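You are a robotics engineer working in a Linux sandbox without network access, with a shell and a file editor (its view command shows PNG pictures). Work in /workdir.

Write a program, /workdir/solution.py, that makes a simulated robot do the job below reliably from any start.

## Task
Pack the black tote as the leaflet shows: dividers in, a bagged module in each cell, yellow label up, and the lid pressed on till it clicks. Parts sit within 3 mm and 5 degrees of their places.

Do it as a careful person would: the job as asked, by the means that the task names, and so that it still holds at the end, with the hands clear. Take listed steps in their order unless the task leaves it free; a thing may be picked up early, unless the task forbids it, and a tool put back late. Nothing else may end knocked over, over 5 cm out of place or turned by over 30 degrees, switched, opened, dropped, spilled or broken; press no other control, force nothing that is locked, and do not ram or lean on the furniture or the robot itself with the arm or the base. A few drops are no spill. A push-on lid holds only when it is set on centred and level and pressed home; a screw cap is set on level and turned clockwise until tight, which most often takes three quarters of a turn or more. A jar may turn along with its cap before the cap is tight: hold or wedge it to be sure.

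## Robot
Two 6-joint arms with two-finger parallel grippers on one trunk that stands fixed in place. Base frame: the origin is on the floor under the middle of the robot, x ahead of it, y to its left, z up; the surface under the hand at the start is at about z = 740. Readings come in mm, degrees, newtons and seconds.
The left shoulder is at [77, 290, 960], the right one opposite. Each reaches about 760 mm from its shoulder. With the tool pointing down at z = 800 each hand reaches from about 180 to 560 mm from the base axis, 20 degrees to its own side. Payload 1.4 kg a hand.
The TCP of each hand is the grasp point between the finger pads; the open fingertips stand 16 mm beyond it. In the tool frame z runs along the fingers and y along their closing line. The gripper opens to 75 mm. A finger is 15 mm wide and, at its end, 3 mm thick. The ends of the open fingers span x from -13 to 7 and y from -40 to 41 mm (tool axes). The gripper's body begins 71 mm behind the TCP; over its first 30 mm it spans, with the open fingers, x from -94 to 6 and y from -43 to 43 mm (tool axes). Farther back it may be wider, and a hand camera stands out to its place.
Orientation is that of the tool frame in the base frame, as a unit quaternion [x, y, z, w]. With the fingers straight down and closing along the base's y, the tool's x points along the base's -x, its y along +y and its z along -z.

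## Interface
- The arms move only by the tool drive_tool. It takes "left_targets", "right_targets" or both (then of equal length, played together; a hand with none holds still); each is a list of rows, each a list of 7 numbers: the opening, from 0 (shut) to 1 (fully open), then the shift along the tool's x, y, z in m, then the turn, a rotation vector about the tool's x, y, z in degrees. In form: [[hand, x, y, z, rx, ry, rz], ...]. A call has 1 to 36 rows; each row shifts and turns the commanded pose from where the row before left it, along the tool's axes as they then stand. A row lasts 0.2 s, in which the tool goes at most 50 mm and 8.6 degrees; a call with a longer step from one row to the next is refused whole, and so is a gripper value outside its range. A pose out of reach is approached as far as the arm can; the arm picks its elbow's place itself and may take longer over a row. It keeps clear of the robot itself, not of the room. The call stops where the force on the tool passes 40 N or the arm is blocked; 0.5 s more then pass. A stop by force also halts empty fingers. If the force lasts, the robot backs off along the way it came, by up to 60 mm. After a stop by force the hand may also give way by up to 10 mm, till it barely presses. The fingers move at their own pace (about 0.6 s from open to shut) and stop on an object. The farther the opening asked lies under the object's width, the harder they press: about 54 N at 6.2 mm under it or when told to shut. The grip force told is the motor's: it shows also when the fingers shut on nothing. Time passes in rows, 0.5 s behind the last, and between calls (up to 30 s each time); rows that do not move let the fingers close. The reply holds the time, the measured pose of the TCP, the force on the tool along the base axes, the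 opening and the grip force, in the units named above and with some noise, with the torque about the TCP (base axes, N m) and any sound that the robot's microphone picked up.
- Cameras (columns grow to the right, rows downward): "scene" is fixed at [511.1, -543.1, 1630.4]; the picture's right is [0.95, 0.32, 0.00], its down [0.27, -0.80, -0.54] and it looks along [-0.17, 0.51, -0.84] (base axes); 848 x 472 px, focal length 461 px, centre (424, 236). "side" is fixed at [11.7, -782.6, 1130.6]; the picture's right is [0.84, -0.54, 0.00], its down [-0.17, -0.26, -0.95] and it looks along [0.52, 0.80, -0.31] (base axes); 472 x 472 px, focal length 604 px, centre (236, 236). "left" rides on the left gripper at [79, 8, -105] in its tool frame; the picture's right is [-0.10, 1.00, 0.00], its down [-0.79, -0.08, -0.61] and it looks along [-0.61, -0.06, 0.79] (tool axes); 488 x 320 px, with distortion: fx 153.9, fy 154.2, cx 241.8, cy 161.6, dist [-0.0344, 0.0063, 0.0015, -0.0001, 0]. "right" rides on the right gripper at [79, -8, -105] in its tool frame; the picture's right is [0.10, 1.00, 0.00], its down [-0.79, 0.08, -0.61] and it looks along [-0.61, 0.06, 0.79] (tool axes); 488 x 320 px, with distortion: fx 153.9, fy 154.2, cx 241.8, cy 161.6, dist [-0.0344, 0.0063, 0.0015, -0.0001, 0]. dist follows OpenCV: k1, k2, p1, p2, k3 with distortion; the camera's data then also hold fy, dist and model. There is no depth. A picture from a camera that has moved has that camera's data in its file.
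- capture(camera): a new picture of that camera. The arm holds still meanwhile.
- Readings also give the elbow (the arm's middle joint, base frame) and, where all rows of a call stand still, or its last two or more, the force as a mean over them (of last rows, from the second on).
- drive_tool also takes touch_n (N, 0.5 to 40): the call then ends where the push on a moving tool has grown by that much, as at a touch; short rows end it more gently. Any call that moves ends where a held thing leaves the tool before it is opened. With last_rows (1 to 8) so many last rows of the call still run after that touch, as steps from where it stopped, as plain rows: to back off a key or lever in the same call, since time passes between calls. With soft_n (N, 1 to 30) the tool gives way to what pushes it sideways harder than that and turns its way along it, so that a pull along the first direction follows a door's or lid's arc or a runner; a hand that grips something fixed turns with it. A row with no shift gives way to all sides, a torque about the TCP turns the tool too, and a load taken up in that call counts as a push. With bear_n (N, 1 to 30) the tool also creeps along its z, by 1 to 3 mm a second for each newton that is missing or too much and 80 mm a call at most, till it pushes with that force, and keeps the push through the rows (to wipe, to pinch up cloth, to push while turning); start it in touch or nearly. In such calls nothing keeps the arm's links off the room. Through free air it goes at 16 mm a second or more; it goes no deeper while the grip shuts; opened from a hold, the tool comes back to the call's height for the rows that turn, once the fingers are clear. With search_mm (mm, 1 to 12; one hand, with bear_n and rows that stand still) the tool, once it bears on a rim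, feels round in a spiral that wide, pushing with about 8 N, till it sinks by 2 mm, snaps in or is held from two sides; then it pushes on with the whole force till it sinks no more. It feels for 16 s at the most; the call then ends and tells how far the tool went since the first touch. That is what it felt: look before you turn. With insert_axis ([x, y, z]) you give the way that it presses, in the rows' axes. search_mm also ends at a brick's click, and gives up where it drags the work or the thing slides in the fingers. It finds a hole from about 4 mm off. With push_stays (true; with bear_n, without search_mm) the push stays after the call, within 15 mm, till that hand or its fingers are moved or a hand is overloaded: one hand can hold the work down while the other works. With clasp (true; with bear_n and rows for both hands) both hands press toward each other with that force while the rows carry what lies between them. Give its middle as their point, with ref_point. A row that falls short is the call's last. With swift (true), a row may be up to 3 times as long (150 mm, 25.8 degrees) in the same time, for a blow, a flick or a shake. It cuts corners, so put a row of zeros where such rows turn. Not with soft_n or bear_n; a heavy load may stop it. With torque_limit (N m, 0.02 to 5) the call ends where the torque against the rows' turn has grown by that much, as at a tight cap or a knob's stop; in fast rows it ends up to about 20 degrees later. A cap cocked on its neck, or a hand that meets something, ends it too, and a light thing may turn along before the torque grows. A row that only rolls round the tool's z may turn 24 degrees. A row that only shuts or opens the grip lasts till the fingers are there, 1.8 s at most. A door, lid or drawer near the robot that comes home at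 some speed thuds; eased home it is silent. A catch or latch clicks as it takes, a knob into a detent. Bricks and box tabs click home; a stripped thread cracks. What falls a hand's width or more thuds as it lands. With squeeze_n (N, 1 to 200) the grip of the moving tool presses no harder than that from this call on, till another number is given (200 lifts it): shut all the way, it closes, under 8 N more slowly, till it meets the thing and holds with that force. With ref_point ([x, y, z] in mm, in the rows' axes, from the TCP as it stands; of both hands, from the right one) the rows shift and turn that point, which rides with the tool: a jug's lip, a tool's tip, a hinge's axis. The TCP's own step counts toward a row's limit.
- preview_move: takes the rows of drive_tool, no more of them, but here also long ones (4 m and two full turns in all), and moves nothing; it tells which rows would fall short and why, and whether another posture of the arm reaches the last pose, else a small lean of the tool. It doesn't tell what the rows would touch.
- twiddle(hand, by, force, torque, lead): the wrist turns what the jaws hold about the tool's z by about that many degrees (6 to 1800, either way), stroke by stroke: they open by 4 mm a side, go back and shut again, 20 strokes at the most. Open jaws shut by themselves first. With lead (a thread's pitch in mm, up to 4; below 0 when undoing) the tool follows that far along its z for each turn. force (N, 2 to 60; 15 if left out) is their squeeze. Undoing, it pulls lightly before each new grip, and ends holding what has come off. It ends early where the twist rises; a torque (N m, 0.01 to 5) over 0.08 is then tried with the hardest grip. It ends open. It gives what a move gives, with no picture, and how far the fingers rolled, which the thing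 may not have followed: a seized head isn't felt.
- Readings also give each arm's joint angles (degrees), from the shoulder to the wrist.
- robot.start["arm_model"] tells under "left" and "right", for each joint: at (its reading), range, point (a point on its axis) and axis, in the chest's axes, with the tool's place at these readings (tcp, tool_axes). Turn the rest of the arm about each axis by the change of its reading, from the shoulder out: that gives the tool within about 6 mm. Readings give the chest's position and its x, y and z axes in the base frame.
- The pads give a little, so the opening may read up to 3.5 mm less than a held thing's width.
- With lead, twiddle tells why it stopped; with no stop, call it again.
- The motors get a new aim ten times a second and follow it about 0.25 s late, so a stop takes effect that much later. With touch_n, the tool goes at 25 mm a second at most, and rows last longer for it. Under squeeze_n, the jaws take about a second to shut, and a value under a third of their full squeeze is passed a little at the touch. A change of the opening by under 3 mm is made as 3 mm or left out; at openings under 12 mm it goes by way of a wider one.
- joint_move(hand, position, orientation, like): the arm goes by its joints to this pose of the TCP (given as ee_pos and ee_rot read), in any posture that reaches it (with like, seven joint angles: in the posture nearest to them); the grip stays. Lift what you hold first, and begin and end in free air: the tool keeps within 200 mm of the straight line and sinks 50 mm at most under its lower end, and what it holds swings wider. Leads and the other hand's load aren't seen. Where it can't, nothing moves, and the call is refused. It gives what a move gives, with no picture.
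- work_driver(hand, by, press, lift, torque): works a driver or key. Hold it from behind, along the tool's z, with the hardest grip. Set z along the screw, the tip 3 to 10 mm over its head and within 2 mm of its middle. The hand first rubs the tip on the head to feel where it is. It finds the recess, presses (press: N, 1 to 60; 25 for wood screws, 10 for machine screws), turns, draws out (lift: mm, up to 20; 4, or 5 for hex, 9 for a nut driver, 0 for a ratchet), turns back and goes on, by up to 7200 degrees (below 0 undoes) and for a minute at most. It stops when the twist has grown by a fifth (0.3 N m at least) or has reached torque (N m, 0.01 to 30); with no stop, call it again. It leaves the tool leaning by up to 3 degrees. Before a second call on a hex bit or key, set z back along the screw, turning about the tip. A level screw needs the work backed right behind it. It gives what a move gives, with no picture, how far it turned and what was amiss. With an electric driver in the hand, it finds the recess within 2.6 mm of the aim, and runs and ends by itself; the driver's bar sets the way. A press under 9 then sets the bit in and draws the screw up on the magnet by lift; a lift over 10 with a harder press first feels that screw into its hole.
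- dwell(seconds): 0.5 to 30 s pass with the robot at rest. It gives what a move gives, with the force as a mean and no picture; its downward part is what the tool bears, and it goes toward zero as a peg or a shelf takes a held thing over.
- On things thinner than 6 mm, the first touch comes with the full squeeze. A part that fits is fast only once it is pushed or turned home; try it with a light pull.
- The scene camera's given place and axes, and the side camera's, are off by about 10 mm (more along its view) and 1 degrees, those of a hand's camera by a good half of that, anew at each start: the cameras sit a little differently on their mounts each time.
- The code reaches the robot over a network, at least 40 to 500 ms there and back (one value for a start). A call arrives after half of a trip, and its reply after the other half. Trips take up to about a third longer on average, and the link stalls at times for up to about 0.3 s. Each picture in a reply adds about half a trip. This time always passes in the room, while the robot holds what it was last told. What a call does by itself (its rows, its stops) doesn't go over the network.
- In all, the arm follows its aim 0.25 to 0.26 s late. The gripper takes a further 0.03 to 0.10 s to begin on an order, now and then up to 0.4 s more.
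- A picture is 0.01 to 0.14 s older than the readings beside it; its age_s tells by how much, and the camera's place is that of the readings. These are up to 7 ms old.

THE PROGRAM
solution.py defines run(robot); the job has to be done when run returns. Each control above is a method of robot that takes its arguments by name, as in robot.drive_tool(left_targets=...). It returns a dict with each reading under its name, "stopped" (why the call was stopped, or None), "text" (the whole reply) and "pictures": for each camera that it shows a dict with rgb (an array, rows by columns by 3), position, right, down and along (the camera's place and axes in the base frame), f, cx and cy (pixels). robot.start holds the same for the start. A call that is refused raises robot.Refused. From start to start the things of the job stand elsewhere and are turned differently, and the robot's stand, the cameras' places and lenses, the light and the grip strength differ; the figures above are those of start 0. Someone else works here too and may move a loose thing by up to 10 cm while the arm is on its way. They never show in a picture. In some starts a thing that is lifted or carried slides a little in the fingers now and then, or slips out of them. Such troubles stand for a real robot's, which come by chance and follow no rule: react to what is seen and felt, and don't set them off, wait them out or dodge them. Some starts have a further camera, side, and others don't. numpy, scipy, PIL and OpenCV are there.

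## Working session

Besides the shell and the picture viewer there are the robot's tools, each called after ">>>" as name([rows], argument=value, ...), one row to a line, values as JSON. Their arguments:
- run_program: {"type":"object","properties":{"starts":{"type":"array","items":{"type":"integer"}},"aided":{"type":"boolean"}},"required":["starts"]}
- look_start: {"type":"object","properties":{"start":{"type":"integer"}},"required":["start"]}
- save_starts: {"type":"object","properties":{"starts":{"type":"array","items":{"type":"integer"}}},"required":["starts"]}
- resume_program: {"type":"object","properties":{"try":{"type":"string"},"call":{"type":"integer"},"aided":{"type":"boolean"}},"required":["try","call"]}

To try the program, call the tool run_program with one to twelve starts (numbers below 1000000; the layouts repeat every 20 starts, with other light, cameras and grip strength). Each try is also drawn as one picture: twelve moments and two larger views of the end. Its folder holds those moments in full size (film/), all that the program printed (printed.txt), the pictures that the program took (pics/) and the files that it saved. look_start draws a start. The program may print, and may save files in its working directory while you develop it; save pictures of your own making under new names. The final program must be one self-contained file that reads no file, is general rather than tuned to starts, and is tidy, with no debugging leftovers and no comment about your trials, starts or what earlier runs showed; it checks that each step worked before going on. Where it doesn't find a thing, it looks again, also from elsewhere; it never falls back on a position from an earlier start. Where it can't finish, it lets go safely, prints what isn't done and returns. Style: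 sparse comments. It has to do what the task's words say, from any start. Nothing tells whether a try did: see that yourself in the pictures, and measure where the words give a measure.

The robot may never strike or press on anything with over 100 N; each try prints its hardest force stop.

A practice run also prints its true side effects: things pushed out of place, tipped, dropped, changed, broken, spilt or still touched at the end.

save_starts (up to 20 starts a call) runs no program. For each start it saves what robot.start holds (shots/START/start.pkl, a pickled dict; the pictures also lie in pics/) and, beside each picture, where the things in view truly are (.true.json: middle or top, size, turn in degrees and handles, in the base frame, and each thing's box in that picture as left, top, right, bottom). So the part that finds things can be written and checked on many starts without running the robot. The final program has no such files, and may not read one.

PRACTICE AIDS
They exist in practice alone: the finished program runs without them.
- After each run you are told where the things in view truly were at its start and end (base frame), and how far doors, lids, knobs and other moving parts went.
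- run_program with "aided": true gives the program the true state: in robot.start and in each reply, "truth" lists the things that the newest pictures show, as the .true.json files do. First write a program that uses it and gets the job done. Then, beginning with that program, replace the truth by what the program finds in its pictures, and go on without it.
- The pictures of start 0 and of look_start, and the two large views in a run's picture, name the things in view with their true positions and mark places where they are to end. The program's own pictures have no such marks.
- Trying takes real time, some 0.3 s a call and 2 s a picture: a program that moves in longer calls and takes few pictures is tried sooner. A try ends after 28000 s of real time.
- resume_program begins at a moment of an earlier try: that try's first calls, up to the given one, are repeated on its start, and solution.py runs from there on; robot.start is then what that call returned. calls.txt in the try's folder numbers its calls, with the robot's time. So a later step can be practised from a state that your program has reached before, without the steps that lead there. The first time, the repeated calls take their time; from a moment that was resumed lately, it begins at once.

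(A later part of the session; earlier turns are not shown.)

```bash
cd /workdir; cat build.sh; wc -l src/*.py dev/*.py
```

```text
#!/bin/bash
cd /workdir; cat src/*.py > solution.py
if [ -n "$1" ]; then cat dev/rec.py "$@" >> solution.py; fi
python3 -c "import solution"
    74 src/a_head.py
    46 src/b_kinematics.py
    74 src/c_shapes.py
    45 src/c_things.py
   235 src/d_vision.py
   145 src/e_belief.py
   188 src/f_arm.py
   185 src/g_scene.py
   163 src/h_planning.py
   396 src/i_job.py
    50 dev/armfit.py
    75 dev/ba.py
    43 dev/base.py
    17 dev/bench.py
    36 dev/campose.py
    20 dev/dead.py
    30 dev/drops.py
    20 dev/err.py
    18 dev/events.py
    84 dev/fingerfit.py
    38 dev/geo.py
    34 dev/kin.py
    16 dev/lag.py
    62 dev/lib.py
    22 dev/m_collect.py
    42 dev/m_drop.py
    39 dev/m_elbow.py
    27 dev/m_explore.py
    24 dev/m_servo.py
    12 dev/m_try.py
    17 dev/mods.py
    37 dev/needs.py
    34 dev/reach.py
    78 dev/rec.py
    12 dev/rect.py
    16 dev/rel.py
    71 dev/replay.py
    15 dev/routes.py
    24 dev/shares.py
    15 dev/show.py
    16 dev/slides.py
    14 dev/track.py
     8 dev/truth.py
    17 dev/view.py
    17 dev/wb.py
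  2651 total
```

```bash
cd /workdir; cat src/i_job.py
```

```text
# ---------------------------------------------------------------- the job

class Setback(Exception):
    """A step went wrong in a way that another try may mend."""


class Trouble(Exception):
    """Something that another try does not mend."""


class Packer:
    CLEAR = RIM + 18  # a part's underside over the tote

    def __init__(self, robot):
        self.robot, self.scene = robot, Scene(robot)
        self.arms, self.watcher, self.views = self.scene.arms, None, []
        self.unseen = collections.Counter()

    # moving

    def mind_grips(self):
        for part in [arm.held for arm in self.arms if arm.held and not arm.holds(arm.width)]:
            self.scene.lose(part)
            raise Setback(f'the {part.name} slipped out')

    def move(self, arm, *goals, **options):
        stop = arm.go(*goals, **options)
        self.mind_grips()
        return stop

    def travel(self, arm, goal, **options):
        """Goes to a pose by way of a height that clears all that is on the table."""
        for _ in range(2):
            over = [shift(z=max(0, self.scene.top + 20 - arm.lowest(T))) @ T for T in (arm.T, goal)]
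            if not self.move(arm, *over, goal, **options):
                return
        raise Setback(f'the {arm.hand} arm was stopped on its way')

    def park(self, arm):
        goal = shift(220, 400 * arm.side, 980) @ DOWN
        if arm is self.watcher:
            self.watcher = None
        if np.linalg.norm(arm.T[:3, 3] - goal[:3, 3]) > 40:
            self.travel(arm, goal)

    # looking

    def look(self, *arms):
        arms[0].rest()
        self.mind_grips()
        self.views = [arm.picture() for arm in arms if arm]
        found = self.scene.read(self.views)
        trace(self, found)  # dev
        return found

    def viewpoints(self, spot, height=360):
        """Hands and poses from which a camera looks down on a spot, the best first."""
        options = []
        for arm, swing in itertools.product(self.arms, (0, 35, -35)):
            heading = np.degrees(np.arctan2(spot[1] - 300 * arm.side, spot[0] - 60)) + swing
            for pitch in range(-8, 40, 4):
                eye = shift(*spot[:2], TABLE + height) @ turn(z=heading) @ shift(x=(30 - height) * np.tan(np.radians(pitch + 17)))
                goal = eye @ turn(y=-pitch) @ DOWN @ shift(*-arm.mount[:3, 3])
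                if arm.margin(goal) > 12 and not arm.held:
                    options.append((pitch + abs(swing) - 0.05 * spot[1] * arm.side, arm, goal))
                    break
        return [option[1:] for option in sorted(options, key=cheapest)]

    def visit(self, arm, goal):
        self.park(arm.other)
        self.travel(arm, shift(z=max(0, 930 - arm.T[2, 3])) @ arm.T)
        arm.opening, self.watcher = 0.2, None
        self.travel(arm, goal)
        return self.look(arm)

    def find(self, base, spot):
        """Searches for a thing that stands on the table: about this spot first, then all over."""
        self.scene.forget(base)
        for k, start in enumerate([spot, spot, (430, 0), (430, 260), (430, -260), (260, 0), (300, 330), (300, -330)]):
            for _ in range(2):
                options = [] if start is None else self.viewpoints(start)
                if options:
                    self.visit(*options[k % 2 % len(options)])
                    start = self.scene.search(self.views[0], base)
                if base in self.scene.known:
                    return
        raise Trouble(f'the {base.name} is not to be seen')

    def locate(self, part):
        raise Trouble(f'the {part.name} is lost')

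    def survey(self):
        scene = self.scene
        for arm in self.arms:
            views = []
            for x, y, yaw in (260, 200, 0), (230, 300, 35), (300, 230, -25), (220, 330, 10):
                arm.go(shift(x, y * arm.side, 950) @ turn(z=yaw * arm.side) @ turn(y=15) @ DOWN)
                arm.rest()
                views.append(arm.picture())
                if len(views) > 1 and arm.find_fingers(views):
                    break
            else:
                raise Trouble(f'the {arm.hand} camera does not show its fingers')
        self.find(scene.nest, (480, -20))
        x, y = scene.nest.T[:2, 3]
        for base, spot in (scene.lid, (x - 180, y - 10)), (scene.bag_holder, (x - 50, y - 280)), (scene.card_holder, (x - 30, y + 270)):
            self.find(base, spot)

    def recover(self):
        """Finds again what has been lost from sight."""
        scene = self.scene
        for thing in scene.all:
            if thing not in scene.known:
                if getattr(thing, 'last_seen', None) is not None:
                    self.locate(thing)
                elif thing.parent is None:
                    self.find(thing, thing.T[:2, 3])

    def watch(self, arm, spot, busy, bearings=(25, 15, 35, 45)):
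        """Stands a hand where its camera sees a spot from the side, clear of the other hand's poses."""
        hands = [Thing(solids=hand_solids(25), place=T) for T in busy]
        options = []
        for distance, bearing, pitch in itertools.product(range(250, 351, 20), bearings, (15, 5, 28, -5)):
            eye = shift(*spot[:2], 960) @ turn(z=-bearing * arm.side) @ shift(x=-distance)
            goal = eye @ turn(z=45 * arm.side) @ turn(y=-pitch) @ DOWN @ shift(*-arm.mount[:3, 3])
            options.append((-min(arm.margin(goal), 6) - min(clearance(apply(goal, hand_points(15, 8)), hands), 15), goal))
        arm.opening = 0.2
        self.travel(arm, min(options, key=cheapest)[1])
        self.watcher = arm

    # fetching

    def sight(self, arm, part):
        """Makes sure that a part is where it is thought to be."""
        found = self.look(arm)
        log('at part', tuple(found[part]), part.T[:3, 3])  # dev
        if share(found[part]) < 0.4:
            base = part.parent or part
            self.unseen[part] += 1
            if self.unseen[part] % 2 and base in self.scene.colours:
                self.scene.forget(base)
            else:
                self.scene.lose(part)
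            raise Setback(f'the {part.name} is not where it was')

    def seize(self, arm, part, grip):
        """Shuts the fingers on a part. Opens them again if they have not met it."""
        arm.grip(0, squeeze_n=6 if part.thickness < 8 < grip.width else part.squeeze)
        log('gripped', arm.gap, arm.reply[arm.hand + '_finger_force'], arm.force, twist(inv(arm.T) @ part.T @ grip.pose))  # dev
        if not arm.holds(grip.width):
            arm.grip(grip.opening)
            arm.go(arm.T @ shift(z=-40), step=20)
            return False
        return True

    def pick(self, arm, part, grip, meanwhile):
        def over(back):
            return leaned(arm, shift(*back * outward) @ part.T, grip.pose, grip.pose[2, 3])[0]

        lodged = part.parent is not None
        outward = part.T[:3, 2] if lodged else -(part.T @ grip.pose)[:3, 2]
        arm.opening = grip.opening / 75
        self.travel(arm, over(50))
        meanwhile()
        for back, step in (part.depth + 8, 15), (0, 8):
            self.sight(arm, part)
            arm.go(over(back), step=step)
        arm.settle(over(0), 1.3)
        if not self.seize(arm, part, grip):
            self.scene.lose(part)
            raise Setback(f'the fingers missed the {part.name}')
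        self.scene.take(part, arm, grip.pose, grip.width)
        out = shift(*20 * (outward if lodged else np.array([0, 0, 1]))) @ part.T
        self.move(arm, *[self.aim(arm, place) for place in (out, shift(z=max(0, self.CLEAR - out[2, 3])) @ out)], step=20)

    def hand_over(self, giver, grip):
        part, taker = giver.held, giver.other
        self.park(taker)
        self.travel(giver, meeting(giver, giver.grip_now, grip) @ inv(part.place))
        taker.opening = grip.opening / 75
        aside = max((shift(y=y, z=-80) for y in (120, -120)), key=lambda offset: taker.margin(part.T @ grip.pose @ offset))
        for offsets, step in ([aside], 40), ([shift(z=-80), shift(z=-35)], 20), ([np.eye(4)], 8):
            stop = taker.go(*[part.T @ grip.pose @ offset for offset in offsets], step=step)
            found = self.look(giver, taker)
            log('meet', stop, tuple(found[part]), twist(inv(taker.T) @ part.T @ grip.pose))  # dev
            if stop or share(found[part]) < 0.3:
                taker.go(part.T @ grip.pose @ shift(z=-90), step=20)
                raise Setback('the hands did not meet')
        taker.settle(part.T @ grip.pose, 1.3)
        if not self.seize(taker, part, grip):
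            raise Setback(f'the {taker.hand} hand missed the {part.name}')
        opening = giver.grip_now.opening
        self.scene.take(part, taker, grip.pose, grip.width)
        giver.grip(opening)
        giver.go(giver.T @ shift(z=-70), step=20)
        self.park(giver)

    def aim(self, arm, place, pivot=0):
        return leaned(arm, place, inv(arm.held.place), pivot)[0]

    def fetch(self, parts, seat):
        """Brings one of these parts over a seat, in view of the other hand. Gives the arm, and the seat turned to suit."""
        scene, watching = self.scene, False
        for _ in range(5):
            parts = [arm.held for arm in self.arms if arm.held] or [part for part in parts if part.parent is None] or parts
            route = Planner(scene, parts, seat, self.watcher).route()
            if not route:
                raise Trouble(f'the {parts[0].name} is out of reach')
            cost, part, ((arm, grip), *later), k = route
            log('plan', part.name, cost, *[(a.hand, g.pose[:3, 3], twist(g.pose @ DOWN)[3:]) for a, g in route[2]])  # dev
            goal = scene.tote.T @ seat @ FLIPS[k]
            busy = [leaned(arm, raised(goal, z), grip.pose)[0] for z in (self.CLEAR, RIB_TOP, goal[2, 3])]
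            if not arm.held:
                watching = not later and (part.T - goal)[1, 3] * arm.side > 150
                if not watching or self.watcher is not arm.other:
                    self.park(arm.other)
                if self.watcher is arm:
                    self.park(arm)
                self.pick(arm, part, grip, lambda: watching and self.watch(arm.other, goal[:3, 3], busy))
            elif later:
                self.hand_over(arm, later[0][1])
                watching = False
            if arm.held and not later:
                if not watching:
                    self.park(arm.other)
                self.travel(arm, self.aim(arm, raised(goal, self.CLEAR)), step=30)
                if not watching:
                    self.watch(arm.other, goal[:3, 3], busy)
                return arm, seat @ FLIPS[k]
        raise Setback(f'the {parts[0].name} does not get into a hand that can place it')

    # placing

    def check(self, arm, seat):
        """Makes sure that the held part and the tote are both seen."""
        scene, part = self.scene, arm.held
        for _ in range(2):
            found = self.look(arm, self.watcher)
            log('held', tuple(found[part]), tuple(found[scene.tote]), 'off', twist(inv(scene.tote.T @ seat) @ part.T))  # dev
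            tote_seen = share(found[scene.tote]) > 0.5 or part is scene.lid
            if tote_seen and share(found[part]) > 0.4:
                return
            self.move(arm, shift(z=6) @ arm.T)
        if not tote_seen:
            scene.forget(scene.nest)
        raise Setback(f'the {part.name} and the tote are not seen together')

    def steer(self, arm, seat, z):
        """The tool's pose with the held part straight above its seat."""
        return self.aim(arm, raised(self.scene.tote.T @ seat, z), max(0, CARD_TOP - z) / 2)

    def miss(self, arm, seat, z):
        part = arm.held
        miss = twist(inv(part.T) @ self.steer(arm, seat, z) @ part.place)
        log('  cen', miss)  # dev
        return np.linalg.norm(miss * [1, 1, 0.5, 0.3, 0.3, part.length / 115])

    def line_up(self, arm, seat, within, heights):
        """Brings the held part straight above its seat, between two heights, till a look bears that out."""
        def height():
            return np.clip(arm.held.T[2, 3], *heights)

        for looks in range(5):
            for _ in range(6):
                if self.miss(arm, seat, height()) < within:
                    break
                self.move(arm, self.steer(arm, seat, height() - arm.behind), rest=2, gain=(0.6, 0.6, 0))
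            self.check(arm, seat)
            if self.miss(arm, seat, height()) < within + 0.15 * (1 + looks):
                break

    def lower(self, arm, seat, z, stride=6):
        """Lowers the held part step by step, steering it. Tells whether it got there."""
        part = arm.held
        for _ in range(50):
            if part.T[2, 3] < z + 1.5:
                return True
            aim = part.T[2, 3] - arm.behind - np.clip(part.T[2, 3] - z, 2, stride)
            stop = self.move(arm, self.steer(arm, seat, aim), step=stride / 2 + 1, gain=(0.35, 0.35, 0))
            log('  low', twist(inv(self.scene.tote.T @ seat) @ part.T), arm.force, arm.behind)  # dev
            if stop or arm.behind > 16:
                break
        self.move(arm, arm.T, gain=(0, 0, 0))
        return False

    def enter(self, arm, seat):
        """Brings the held part's lower edge in between the dividers or ribs."""
        for _ in range(4):
            self.check(arm, seat)
            self.lower(arm, seat, RIM + 4, 8)
            self.line_up(arm, seat, 0.8 if arm.held.thickness < 8 else 1.5, (RIM, RIM + 12))
            if self.lower(arm, seat, CARD_TOP - 12):
                return self.check(arm, seat)
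            log('BLOCKED')  # dev
            self.move(arm, self.aim(arm, raised(arm.held.T, RIM + 8)), step=20)
        raise Setback(f'the {arm.held.name} does not go in')

    def insert(self, parts, seat):
        scene = self.scene
        arm, seat = self.fetch(parts, seat)
        part = arm.held
        self.enter(arm, seat)
        gap, spare = (24, 0) if part in scene.modules else (11, 3)
        end = 1 + next(z for z in np.arange(FLOOR, RIM + 60) if room(scene, self.steer(arm, seat, z - spare), gap + 3) > 0.5)
        down = self.lower(arm, seat, end)
        if part in scene.modules:
            self.line_up(arm, seat, 0.65, (end - 1, end + 1.5))
        log('release', down, end, twist(inv(scene.tote.T @ seat) @ part.T), arm.force, room(scene, arm.T, gap))  # dev
        arm.grip(gap)
        log('opened', arm.gap, twist(inv(scene.tote.T @ seat) @ part.T))  # dev
        if arm.gap < gap - 1.2:
            arm.grip(gap - 3.1)
        grasp, held = inv(part.place), part.T
        scene.lodge(part, scene.tote, seat, part.play)
        arm.go(leaned(arm, shift(z=25) @ held, grasp, part.height)[0], step=12)
        arm.opening = 0.6 if room(scene, arm.T, 45) > 3 else arm.opening
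        arm.go(leaned(arm, raised(held, max(RIM - 15, held[2, 3] + 28)), grasp, part.height)[0], step=20)
        self.look(arm, self.watcher)
        found = scene.landed(self.views, part)
        trace(self, found, True)  # dev
        off = twist(inv(seat) @ part.place)
        log('PLACED', part.name, tuple(found[part]), off)  # dev
        if share(found[part]) < 0.25 or off[2] > 2.5:
            scene.lose(part)
            raise Setback(f'the {part.name} is not seen in its seat')

    def close(self, seat):
        scene, lid = self.scene, self.scene.lid
        arm, seat = self.fetch([lid], seat)
        for tries in range(4):
            self.check(arm, seat)
            self.lower(arm, seat, RIM + 5, 6)
            for bearings in (80, 70, 90), (25, 15, 35, 45):
                self.watch(arm.other, lid.centre, [arm.T], bearings)
                self.line_up(arm, seat, 0.6, (RIM + 3, RIM + 10))
            self.lower(arm, seat, RIM - 12, 4)
            self.check(arm, seat)
            if lid.T[2, 3] < RIM - 3:
                break
            self.move(arm, self.aim(arm, raised(lid.T, RIM + 10)), step=10)
        else:
            raise Setback('the lid does not go over the rim')
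        arm.clicked, rest = False, arm.T
        for depth in range(12, 160, 6):
            stop = arm.go(shift(z=-depth) @ rest, step=6, gain=(0, 0, 0))
            log('press', stop, twist(inv(scene.tote.T @ seat) @ lid.T), arm.force)  # dev
            if stop or arm.force[2] > 37 or arm.clicked:
                break
        arm.go(shift(z=-3) @ rest, step=10)
        if not arm.clicked:
            raise Setback('the lid did not click')
        arm.grip(30)
        scene.lodge(lid, scene.tote, seat, lid.play)
        arm.go(shift(z=45) @ rest, step=20)
        found = self.look(arm, self.watcher)
        log('LID', arm.clicked, tuple(found[lid]), twist(inv(seat) @ lid.place))  # dev

    # the whole

    def taken(self, seat):
        return any(np.linalg.norm((part.place - seat)[:3, 3]) < 10 and abs(part.place[:3, 0] @ seat[:3, 0]) > 0.9
                   for part in self.scene.contents(self.scene.tote))

    def steps(self):
        scene, floor = self.scene, shift(z=FLOOR - TABLE)
        yield [scene.short], floor @ turn(z=90)
        for y in -31, 0, 31:
            yield scene.longs, floor @ shift(y=y)
        for x, y in itertools.product((43.8, -43.8), (-46, -15.5, 15.5, 46)):
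            yield scene.modules, floor @ shift(x, y)
        yield [scene.lid], shift(z=62)

    def pack(self):
        scene = self.scene
        if not scene.known:
            self.survey()
        for parts, seat in self.steps():
            for _ in range(7):
                try:
                    self.recover()
                    if self.taken(seat):
                        break
                    if parts[0] is scene.lid:
                        self.close(seat)
                    else:
                        self.insert([part for part in parts if part.parent is not scene.tote], seat)
                    snapshot(self)  # dev
                except Setback as setback:
                    print(f'{setback}; trying again')
                    log('SETBACK', setback)  # dev
            else:
                raise Trouble(f'the {parts[0].name} could not be placed')
        for arm in self.arms:
            self.park(arm)
```

```bash
cd /workdir; cat src/g_scene.py
```

```text
# ---------------------------------------------------------------- what is where

STANDING, LEANING, LOOSE = (1, 1, 0.2, 0.4, 0.1, 0.8), (1, 1, 0.2, 2.5, 0.1, 0.6), (1, 1, 1, 1, 1, 1)
HALF_TURNS = (np.eye(4), turn(x=180))


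class Part(Thing):
    """A thing to be packed: how deep, where along it and how hard it is gripped, how far it may drop into its seat, and its play there."""

    def __init__(self, name, solids, size, depth, offsets, squeeze, drop, play, **where):
        super().__init__(name, solids, **where)
        self.size, self.play = np.array(size, float), np.array(play, float)
        self.length, self.thickness, self.height = size
        self.depth, self.offsets, self.squeeze, self.drop = depth, offsets, squeeze, drop
        self.colour, self.middle = solids[0].colour, shift(z=self.height / 2)
        self.last_seen = None

    @property
    def centre(self):
        return (self.T @ self.middle)[:3, 3]


class Scene:
    def __init__(self, robot):
        self.belief = Belief()
        self.arms = [Arm(robot, hand, self.belief) for hand in SIDE]
        self.arms[0].other, self.arms[1].other = self.arms[::-1]
        self.nest = Thing('nest', NEST, leeway=np.zeros(6))
        self.tote = Thing('tote', TOTE, self.nest)
        self.lid = Part('lid', LID, (192, 12, 37), 20, (0,), 200, 0, (1, 1, 0.5, 0.5, 0.3, 1))
        self.card_holder, self.bag_holder = Thing('divider holder', CARD_HOLDER), Thing('bag holder', BAG_HOLDER)
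        self.short, *self.longs = [
            Part(name, card(length), (length, 3, 52), 18, (0, -28, 28, -45, 45, -62, 62)[:count], 200, 2, (0.8, 0.4, 0.2, 0.5, 0.1, 0.25),
                 parent=self.card_holder, place=shift(0, y - 0.2, 6) @ turn(x=lean), leeway=LEANING)
            for name, length, count, y, lean in [('short divider', 119, 5, -54, 3.7)] + [('long divider', 177, 7, y, -3) for y in (-18, 18, 54)]]
        self.modules = [Part('module', MODULE, (78, 21, 58), 12, (0, -13, 13, -25, 25), 40, 21, (1.5, 1.5, 0.2, 0.4, 0.2, 2),
                             parent=self.bag_holder, place=shift(x, y, 5), leeway=STANDING)
                        for x in (-52, 52) for y in (-81, -27, 27, 81)]
        self.all = [self.nest, self.tote, self.lid, self.card_holder, self.short, *self.longs, self.bag_holder, *self.modules]
        self.colours = {self.lid: 'blue', self.nest: 'black', self.card_holder: 'card', self.bag_holder: 'bag'}

    @property
    def known(self):
        return [thing for thing in self.all if thing in self.belief.members]

    @property
    def top(self):
        """The height of the highest thing on the table."""
        standing = [thing for thing in self.known if not isinstance(thing.parent, Arm)]
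        return max([RIM] + [apply(thing.T, solid.points)[:, 2].max() for thing in standing for solid in thing.solids[:2]])

    def contents(self, base):
        inside = [thing for thing in self.all if thing.parent is base]
        return inside + [thing for holder in inside for thing in self.contents(holder)]

    def put(self, thing, parent, place, sigma):
        thing.parent, thing.place = parent, place
        self.belief.add(thing, sigma)

    def lodge(self, part, parent, place, leeway, doubt=1.0):
        if isinstance(part.parent, Arm):
            part.parent.held = None
        part.leeway = np.array(leeway, float)
        self.put(part, parent, place, doubt * part.leeway)

    def take(self, part, arm, grasp, width):
        """The fingers have shut on a part: it lies flat between them, and is free to slide along them."""
        slip = twist(inv(arm.T) @ part.T @ grasp) * [1, 0, 1, 0, 1, 0]
        across = np.abs(grasp[:3, 1]) > 0.7
        self.lodge(part, arm, pose(slip[:3], slip[3:]) @ inv(grasp), np.r_[np.where(across, 0.1, 2), np.where(across, 2, 0.3)])
        arm.held, arm.width = part, width

    def lose(self, part):
        part.last_seen = part.centre
        self.lodge(part, None, part.T, LOOSE)
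        self.belief.drop(part)

    def forget(self, thing):
        for member in {thing, *self.contents(thing)} & set(self.belief.members):
            self.belief.drop(member)

    def fit(self, views, fitted, others=None):
        fingers = [view.camera.parent.fingers for view in views]
        things = list(dict.fromkeys(fingers + fitted + (self.known if others is None else others)))
        return self.belief.fit([*zip(views, fingers), *itertools.product(views, fitted)], things)

    def correct(self, views):
        for view in views if self.known else ():
            self.belief.align(view, self.known)
        return self.belief.save(), self.fit(views, self.known)

    def read(self, views):
        """Corrects all known things by these pictures, except those that they do not bear out."""
        for thing in self.known:
            self.belief.fade(thing, 1.0, 0.15 * thing.leeway)
        start = self.belief.save()
        prior, found = self.correct(views)
        doubtful = [view for view in views if found[view][1] > 20 and share(found[view]) < 0.6]
        if doubtful:
            first = self.belief.save()
            self.belief.restore(start)
            for view in doubtful:
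                self.belief.fade(view.camera.parent.sag, 1.0, 4 * Arm.SAG)
            wider, again = self.correct(views)
            log('doubt', *[(tuple(found[view]), tuple(again[view])) for view in doubtful])  # dev
            if sum(share(again[view]) - share(found[view]) for view in doubtful) > 0.1:
                prior, found = wider, again
            else:
                self.belief.restore(first)
        for part in [arm.held for arm in self.arms if arm.held]:
            unmoved, slid = self.belief.save(), self.slid(views, part, 14 if share(found[part]) > 0.4 else 36)
            if np.abs(twist(inv(part.place) @ slid)).max() > 1.5:
                before = part.place  # dev
                self.belief.restore(prior)
                self.put(part, part.parent, slid, part.leeway)
                wider, again = self.belief.save(), self.fit(views, self.known)
                met, shown = again[part] - found[part]
                if min(met, 2 * met - shown) > 7 + 0.07 * found[part][1]:
                    log('slid', twist(inv(before) @ part.place), tuple(found[part]), tuple(again[part]))  # dev
                    prior, found = wider, again
                else:
                    self.belief.restore(unmoved)
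        sound = [thing for thing in self.known if share(found[thing]) > 0.3]
        if any(found[thing][0] > 5 for thing in self.known if thing not in sound):
            self.belief.restore(prior)
            found.update(self.fit(views, sound))
        return found

    def slid(self, views, part, span):
        """The place between the fingers that suits a held part best."""
        place, axes, guesses = part.place, part.parent.T[:3, :3], []
        steps = np.arange(-span, span + 0.1, 1 if span < 20 else 1.5)
        for angle in (0, *[sign * size for size in (2, 4, 7, 10, 14, 18, 22, 27, 32, 38, 44, 50) if size < 2 * span for sign in (1, -1)]):
            part.place = turn(y=angle) @ place
            score, best = best_shift(views, part, self.known, corners(steps, (0,), steps) @ axes.T, 1.5)
            guesses.append((score - 0.001 * abs(angle), shift(*best @ axes) @ part.place))
        part.place = place
        return max(guesses, key=lambda guess: guess[0])[1]

    def landed(self, views, part):
        """Finds a part, which may have settled anywhere in its play, near its assumed place in the tote."""
        axes = part.T[:3, :3]
        if part in self.modules:
            shifts, doubt = corners((0,), np.arange(-4, 4.1, 0.5), (0,)), part.play
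        else:
            shifts, doubt = corners((0,), (0,), np.arange(-1, 9)), np.maximum(part.play, (0, 0, 1.5, 0, 0.7, 0))
        self.put(part, self.tote, part.place @ shift(*best_shift(views, part, self.known, shifts @ axes.T, 1.5)[1] @ axes), doubt)
        return self.fit(views, self.known)

    def search(self, view, base, yaws=np.arange(0, 360, 7.5)):
        """Looks for a thing, with all that stands in it, anywhere in a picture. Gives its likeliest spot, if any."""
        inside, others = self.contents(base), self.known
        group = Thing('', base.solids + [solid for thing in inside for solid in moved(thing.solids, inv(base.T) @ thing.T)], base)
        colour = self.colours[base]
        points = np.vstack([solid.points for solid in group.solids if solid.colour == colour])
        middle, radius = points.mean(0), np.sqrt(points[:, :2].var(0).sum())
        spots = patches(view, colour, TABLE + middle[2], max(40, 0.75 * radius), others, 2)
        steps, saved, guesses, outcomes = np.arange(-55, 56, 5), self.belief.save(), [], []
        for spot in spots:
            for yaw in yaws:
                base.place = shift(*spot) @ turn(z=yaw) @ shift(*-middle)
                score, best = best_shift([view], group, [group, *others], corners(steps, steps, (0,)), 5)
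                guesses.append((score, shift(*best) @ base.place))
            if max(guess[0] for guess in guesses) > 0.5:
                break
        for _, place in sorted(guesses, key=lambda guess: -guess[0])[:4]:
            self.put(base, None, place, [20, 20, 0, 0, 0, 6])
            found = self.fit([view], [group], others)[group]
            filled = overlap(view, group, [group], colour)[0]
            framed = (np.abs(view.project(apply(base.T, points)) - view.size / 2) < view.size / 2).all(1).mean()
            outcomes.append((filled * found[0] / (found[1] + 15), framed, apply(base.T, middle), self.belief.save()))
            self.belief.restore(saved)
        if not outcomes:
            return None
        score, framed, spot, state = max(outcomes, key=lambda outcome: outcome[0])
        log('search', base.name, score, framed, spot)  # dev
        if score > 0.45 and framed > 0.95:
            self.belief.restore(state)
            if base is self.nest and base.T[1, 0] < 0:
                self.put(base, None, base.place @ turn(z=180), [10, 10, 0, 0, 0, 3])
            for thing in inside:
                self.belief.add(thing, 0.7 * thing.leeway)
        return spot if score > 0.2 else None
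```

```bash
cd /workdir; cat src/h_planning.py src/f_arm.py
```

```text
# ---------------------------------------------------------------- grips and routes

LEANS = np.array(sorted(np.arange(-40, 40.1, 0.25), key=abs))
TILTS = np.array([turn(x=angle) for angle in LEANS])
FLIPS = (np.eye(4), turn(z=180))
PITCHES = (-40, -30, -20, -10, 0, 10, 20, 28, 35, 43, 50, 58, 66, 74)
RELAY = 16  # the cost of a hand-over; a degree of lean at the seat costs 4


class Grip:
    """The tool's pose in a part's frame, and the width between the fingers."""

    def __init__(self, pose, width, cost=0.0):
        self.pose, self.width, self.cost = pose, width, cost
        self.opening = min(width + 21, 75)


def grips(part):
    """Ways to hold a part: by its faces from any edge or, for when it lies flat, by its edges from a face."""
    length, thickness, height = part.size
    sides = [(np.eye(4), height, part.depth, thickness, part.offsets, PITCHES, 0)]
    if part.colour != 'blue':
        few, depths = (-20, 0, 20, 35, 50), {min(part.depth, thickness - 0.4), 8 if thickness < 8 else 12}
        sides += [(turn(y=180), height, part.depth, thickness, part.offsets, few, 1)]
        sides += [(turn(y=angle), length, part.depth, thickness, (0, -12, 12), few, 1) for angle in (90, -90)]
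        sides += [(turn(x=angle), thickness, depth, height, part.offsets, few, 4 - 0.2 * depth) for angle in (90, -90) for depth in depths]
    for side, extent, depth, width, offsets, pitches, cost in sides:
        for flip, offset, pitch in itertools.product(FLIPS, offsets, pitches):
            tool = turn(y=-pitch) @ DOWN
            tip = apply(tool, [(6.7, 0, 16), (-3.2, 0, 16)])[:, 2].min()
            T = part.middle @ side @ flip @ shift(offset, 0, extent / 2 - depth - tip) @ tool
            yield Grip(T, width, cost + 3 * abs(offset) / length + 0.0015 * (pitch - 10) ** 2)


def leaned(arm, place, grasp, pivot=0.0, margin=1.5):
    """The tool's pose for a part at this place, and the least lean about the part's length that brings it in reach."""
    for tilts in TILTS[:1], TILTS:
        poses = place @ shift(z=pivot) @ tilts @ shift(z=-pivot) @ grasp
        room = np.minimum(arm.margin(poses), margin)
        if room.max() == margin:
            return poses[room.argmax()], abs(LEANS[room.argmax()])
    return poses[room.argmax()], np.inf


def hand_solids(gap):
    return finger_pair(gap) + CAMERA + PALM


@functools.lru_cache(64)
def hand_points(gap, spacing=3):
    solids = finger_pair(gap) + CAMERA + [box((-94, 6), 50, (-101, -68), '')]
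    return np.vstack([np.linspace(a, b, int(np.linalg.norm(b - a) / spacing) + 2) for solid in solids for a, b in solid.ends])


def clearance(points, things):
    gaps = [100]
    for thing in things:
        local = apply(inv(thing.T), points)
        gaps += [solid.distance(local).min() for solid in thing.solids if solid.opaque]
    return min(gaps)


def room(scene, T, gap, but=None):
    """How far a hand at this pose is from the table, the things on it, the leaflet behind the tote and the rack beside it."""
    standing = [thing for thing in scene.known if thing is not but and not isinstance(thing.parent, Arm)]
    return clearance(apply(T, hand_points(gap)), [Thing(solids=SURROUNDINGS, place=shift(*scene.nest.T[:3, 3])), *standing])


def meeting(giver, given, taken):
    """A pose of a part in the air at which two hands can hold it with these grips, each from its own side."""
    for one, other in (given, taken), (taken, given):
        points = apply(other.pose, hand_points(other.opening, 8))
        if clearance(points, [Thing(solids=hand_solids(one.opening), place=one.pose)]) < 8:
            return None
    score = np.zeros(len(MEETINGS))
    for arm, grip in (giver, given), (giver.other, taken):
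        poses = MEETINGS @ grip.pose
        outward = (poses @ [0, 0, -200, 1])[:, 1] * arm.side
        score += np.minimum(arm.margin(poses) - 20, 0) + 0.3 * np.minimum(outward - 120, 0) + 3 * np.minimum(-poses[:, 2, 2] - 0.5, 0)
    return MEETINGS[score.argmax()] if score.max() > -15 else None


MEETINGS = np.array([shift(x, 0, 930) @ pose(rot=rot) for x in (290, 360) for rot in Rotation.random(3000, random_state=0).as_matrix()])


class Planner:
    """Finds the hands and grips that take one of some like parts to a seat with the least lean, touching nothing."""

    def __init__(self, scene, parts, seat, watcher):
        self.scene, self.parts, self.watcher, self.goal = scene, parts, watcher, scene.tote.T @ seat
        self.holder = next((arm for arm in scene.arms if arm.held), None)
        self.grips = list(grips(parts[0]))
        self.pickable, self.placeable, self.meeting = map(functools.cache, (self.pickable, self.placeable, meeting))

    def starts(self):
        """Cost, hand and grip, and part, for all that are in reach."""
        if self.holder:
            yield 0, (self.holder, self.holder.grip_now), self.holder.held
            return
        for arm, grip, part in itertools.product(self.scene.arms, self.grips, self.parts):
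            upward = (part.T @ grip.pose)[2]
            if upward[2] < -0.25 and abs(upward[1]) < 0.75:
                T, lean = leaned(arm, shift(z=10) @ part.T, grip.pose, part.height / 2, 3)
                cost = grip.cost + lean * (6 if part.parent is self.scene.card_holder else 1) + 0.3 * (arm is self.watcher)
                cost += 0.5 * (T[1, 3] * arm.side < 0) + 0.2 * (T[1, 0] * arm.side < 0) + 0.001 * np.hypot(*(T - self.goal)[:2, 3])
                if cost < 60:
                    yield cost, (arm, grip), part

    def ends(self, holds):
        """Cost, hand and grip, and half turns of the part, for all that reach the seat."""
        part, entry = self.parts[0], raised(self.goal, max(RIB_TOP, self.goal[2, 3]))
        for (arm, grip), k in itertools.product(holds, range(2)):
            if grip.pose[2, 3] > part.height - 22 and grip.width == part.thickness:
                T, lean = leaned(arm, entry @ FLIPS[k], grip.pose, 0, 1 if arm is self.holder else 3)
                if lean < 15:
                    yield 4 * lean + 0.15 * max(0, 45 - arm.joints_for(T)[2]), (arm, grip), k

    def pickable(self, hold, part):
        arm, grip = hold
        T, least = leaned(arm, part.T, grip.pose, part.height / 2)[0], 2 if part.thickness > 8 or grip.width < 8 else -2
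        return arm is self.holder or all(room(self.scene, T @ shift(z=-back), grip.opening, part) > least for back in (0, 20))

    def placeable(self, hold, k):
        (arm, grip), part = hold, self.parts[0]
        T = leaned(arm, self.goal @ shift(z=part.drop) @ FLIPS[k], grip.pose, 20)[0]
        return room(self.scene, T, grip.width + 5, part) > (-4 if arm is self.holder else 1)

    def first_sound(self, routes):
        for route in sorted(routes, key=cheapest):
            _, part, holds, k = route
            if (self.pickable(holds[0], part) and self.placeable(holds[-1], k)
                    and all(self.meeting(*given, taken[1]) is not None for given, taken in zip(holds, holds[1:]))):
                return route
        return None

    def route(self):
        """Cost, part, the hands and grips that it passes through, and its half turns at the seat; or None."""
        starts = list(self.starts())
        ends = list(self.ends([*itertools.product(self.scene.arms, self.grips)] + [start[1] for start in starts if self.holder]))
        direct = self.first_sound(
            (first + last + 0.03 * max(0, abs(twist(inv(part.T) @ self.goal @ FLIPS[k])[5]) - 100), part, [start], k)
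            for first, start, part in starts for last, end, k in ends if start == end)
        if direct and direct[0] < RELAY or self.parts[0] is self.scene.lid:
            return direct
        starts, ends = self.shortlist(starts, self.pickable), self.shortlist([(c + hold[1].cost, hold, k) for c, hold, k in ends], self.placeable)
        between = [grip for grip in self.grips if grip.pose[2, 2] > -0.4 and grip.cost < 1.7]
        routes = [direct] if direct else []
        for arm in self.scene.arms:
            routes += [(first + last + RELAY, part, [start, end], k)
                       for first, start, part in starts[arm] for last, end, k in ends[arm.other]]
            routes += [(first + last + 2 * RELAY + grip.cost, part, [start, (arm.other, grip), end], k)
                       for first, start, part in starts[arm][:25] for last, end, k in ends[arm][:25] for grip in between]
        return self.first_sound(routes)

    def shortlist(self, options, sound):
        """For each hand, the cheapest sound option with each grip."""
        kept = {}
        for option in sorted(options, key=cheapest):
            if option[1] not in kept and sound(*option[1:]):
                kept[option[1]] = option
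        return {arm: [option for hold, option in kept.items() if hold[0] is arm] for arm in self.scene.arms}


# ---------------------------------------------------------------- arms

class Offsets:
    """What the joints truly have beyond their readings."""

    def __init__(self):
        self.place = np.zeros(6)

    def nudge(self, step):
        self.place = self.place + step


class Arm:
    """Moves a tool to true poses, by way of what has been learnt of its readings' errors."""

    SAG = np.array([1.6, 1.6, 1.6, 0.4, 0.4, 0.4])
    PLAY = np.array([0.4, 0.4, 0.3, 0.08, 0.08, 0.08])

    def __init__(self, robot, hand, belief):
        self.robot, self.hand, self.side, self.belief = robot, hand, SIDE[hand], belief
        self.offsets, self.sag, self.camera = Offsets(), Thing(), Thing(parent=self)
        self.fingers = Thing('fingers', parent=self)
        self.nominal = shift(60, 300 * self.side, 960)
        self.shoulder, self.slack = Thing(place=self.nominal), np.zeros(6)
        self.opening, self.held, self.width, self.other, self.clicked = 1.0, None, 0, None, False
        belief.add(self.shoulder, [7, 5, 6, 0.5, 1.4, 0.5])
        belief.add(self.offsets, [1.0, 1.5, 1.0, 2.3, 1.6, 2.6])
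        belief.add(self.sag, self.SAG)
        belief.add(self.camera, [4, 4, 6, 0.5, 0.5, 0.5])
        self.q = self.angles(robot.start)
        self.note(robot.start)
        self.aimed = self.read
        self.mount = self.camera.place = inv(self.read) @ camera_pose(robot.start['pictures'][hand])
        self.gains = white_balance(robot.start['pictures'][hand])

    def angles(self, reply):
        return np.delete(reply[self.hand + '_joint angles'], 2)

    def note(self, reply):
        self.reply = reply
        self.read = pose(reply[self.hand + '_ee_pos'], Rotation.from_quat(reply[self.hand + '_ee_rot']).as_matrix())
        self.gap = reply[self.hand + '_finger_gap']
        self.force = np.array(reply[self.hand + '_force'])
        travel = np.linalg.norm(self.angles(reply) - self.q)
        self.slack[0] = np.clip(self.slack[0] - (self.angles(reply) - self.q)[0], -0.11, 0.11)
        self.q = self.angles(reply)
        if travel > 0.15:
            kept = np.exp(-travel / 120)
            self.sag.place = pose(*(kept * twist(self.sag.place)).reshape(2, 3))
            self.belief.fade(self.sag, kept, np.hypot(self.SAG * np.sqrt(1 - kept ** 2), self.PLAY))
        self.bare, self.solved = inv(forward(self.side, self.q)[0]), None
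        self.fingers.solids = finger_pair(self.gap)

    @property
    def T(self):
        if self.solved is not self.offsets.place:
            self.solved = self.offsets.place
            self.chain, self.jacobian = forward(self.side, self.q + self.solved + self.slack)
        return self.shoulder.place @ inv(self.nominal) @ self.read @ self.bare @ self.chain @ self.sag.place

    def joints_for(self, T):
        T = self.nominal @ inv(self.shoulder.place) @ T @ inv(self.sag.place)
        return inverse(self.side, T) - self.offsets.place - self.slack

    def margin(self, T):
        return leeway_of(self.joints_for(T))

    def lowest(self, T):
        """The height of the lowest corner of the hand and of what it holds."""
        points = [solid.points for solid in self.fingers.solids + CAMERA + PALM]
        if self.held:
            points.append(apply(self.held.place, self.held.solids[0].points))
        return apply(T, np.vstack(points))[:, 2].min()

    def reading_for(self, T):
        return self.read @ self.bare @ forward(self.side, self.joints_for(T))[0]

    def drive(self, poses, gain=(0.4, 0.4, 0.2), **options):
        """Plays these readings as rows. Tells why the arm stopped early, if it did.

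        Friction leaves the arm a little off its aim; the gain is the share of that which the next move makes up for.
        """
        steps = [twist(inv(a) @ b) for a, b in zip([self.aimed, *poses], poses)]
        rows = [[float(v) for v in (self.opening, *step[:3] / 1000, *step[3:])] for step in steps]
        elbow = self.q[2]
        for first in range(0, len(rows), 36):
            reply = self.robot.drive_tool(**{self.hand + '_targets': rows[first:first + 36]}, **options)
            self.note(reply)
            self.clicked |= bool(re.search('heard:.*(snap|click)', reply['text']))
            stop = reply['stopped'] or 'out of reach' in reply['text']
            if stop:
                break
        # to and from a stretched arm, the hand takes longer to get where it is read
        if min(elbow, self.q[2]) < 50 and abs(elbow - self.q[2]) > 5:
            self.rest(1)
        end = self.read if stop else poses[-1]
        self.aimed = shift(*gain * (self.read - end)[:3, 3]) @ end @ turn(*gain[0] * twist(inv(end) @ self.read)[3:])
        return stop

    @property
    def behind(self):
        """How far the hand is kept above its aim."""
        return self.read[2, 3] - self.aimed[2, 3]

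    def drawn_in(self, reading, margin):
        """A reading, moved toward the shoulder as far as it takes to keep the joints from their limits."""
        heading = np.radians(-self.side * inverse(self.side, reading)[0])
        options = np.repeat(reading[None], 200, 0)
        options[:, :2, 3] -= np.arange(200)[:, None] * [np.cos(heading), np.sin(heading)]
        return options[np.minimum(leeway_of(inverse(self.side, options)), margin).argmax()]

    def path(self, goals, step):
        """Straight lines for the grasp point, as far as the joints allow; nothing dips while the wrist turns."""
        poses = [self.aimed]
        for goal in goals:
            start, end = poses[-1], self.drawn_in(self.reading_for(goal), -1)
            q0, q1 = inverse(self.side, start), inverse(self.side, end)
            a, b = forward(self.side, q0)[0], forward(self.side, q1)[0]
            floor, margin = min(self.lowest(start), self.lowest(end)), min(leeway_of(q0), leeway_of(q1), 10) - 1
            count = 1
            for _ in range(12):
                line = []
                for s in np.arange(1, count + 1) / count:
                    slip = (1 - s) * twist(inv(a) @ start)[3:] + s * twist(inv(b) @ end)[3:]
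                    T = forward(self.side, q0 + s * (q1 - q0))[0] @ turn(*slip)
                    T[:3, 3] = (1 - s) * start[:3, 3] + s * end[:3, 3]
                    line.append(self.drawn_in(shift(z=max(0, floor - self.lowest(T))) @ T, margin))
                moves = np.array([twist(inv(u) @ v) for u, v in zip([start, *line], line)])
                excess = (np.linalg.norm(moves.reshape(-1, 2, 3), axis=2) / [step, min(8, step / 3)]).max()
                if excess <= 1:
                    break
                count = min(int(count * excess) + 1, 150)
            poses += line
        return poses[1:]

    def go(self, *goals, step=40, rest=0, **options):
        poses = self.path(goals, step)
        return self.drive(poses + poses[-1:] * max(rest, len(poses) > 4), **options)

    def settle(self, goal, within=0.7, tries=5):
        """Takes out what friction has left of the way to a pose."""
        for _ in range(tries):
            miss = twist(inv(self.T) @ goal)
            if np.linalg.norm(miss * [1, 1, 0.6, 1.5, 1.5, 1.5]) < within or self.go(goal, step=20, gain=(0.6, 0.6, 0.6)):
                break

    def grip(self, gap, **options):
        self.opening = gap / 75
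        self.drive([self.aimed] * 2, gain=(0, 0, 0), **options)

    @property
    def grip_now(self):
        return Grip(inv(self.held.place), self.width)

    def holds(self, width):
        return abs(self.gap - width + 0.8) < 1.8

    def picture(self):
        return self.masked(View(self.robot.capture(camera=self.hand)['pictures'][self.hand], self.camera))

    def rest(self, seconds=0.5):
        """Lets both arms come to rest, and takes their readings."""
        reply = self.robot.dwell(seconds=seconds)
        self.note(reply)
        self.other.note(reply)

    def masked(self, view):
        view.hidden = {key: np.zeros(view.rgb.shape[:2], np.float32) for key in (False, True)}
        view.hide(PALM, self.T, 3, in_hand=True)
        view.hide(self.fingers.solids, self.T, 2)
        view.hide(self.other.fingers.solids + PALM + CAMERA, self.other.T, 3, in_hand=True)
        if self.held:
            view.hide(self.held.solids, self.held.T, 4)
        return view

    def find_fingers(self, views):
        """Learns from the fingers' outline, before any backgrounds, how the camera sits on the hand."""
        self.camera.place = self.mount
        across, axes = np.arange(-12, 12.1, 2), self.camera.T[:3, :3]
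        shifts = corners(across, across, np.arange(-27, 27.1, 3)) @ axes.T
        best = best_shift([self.masked(view) for view in views], self.fingers, [self.fingers], shifts, 1.5)[1]
        self.camera.place = self.mount @ shift(*-best @ axes)
        self.belief.add(self.camera, [2, 2, 4, 0.5, 0.5, 0.5])
        found = self.belief.fit([(self.masked(view), self.fingers) for view in views], [self.fingers])
        log('fingers', tuple(found[self.fingers]), twist(inv(self.mount) @ self.camera.place))  # dev
        return share(found[self.fingers]) > 0.55
```

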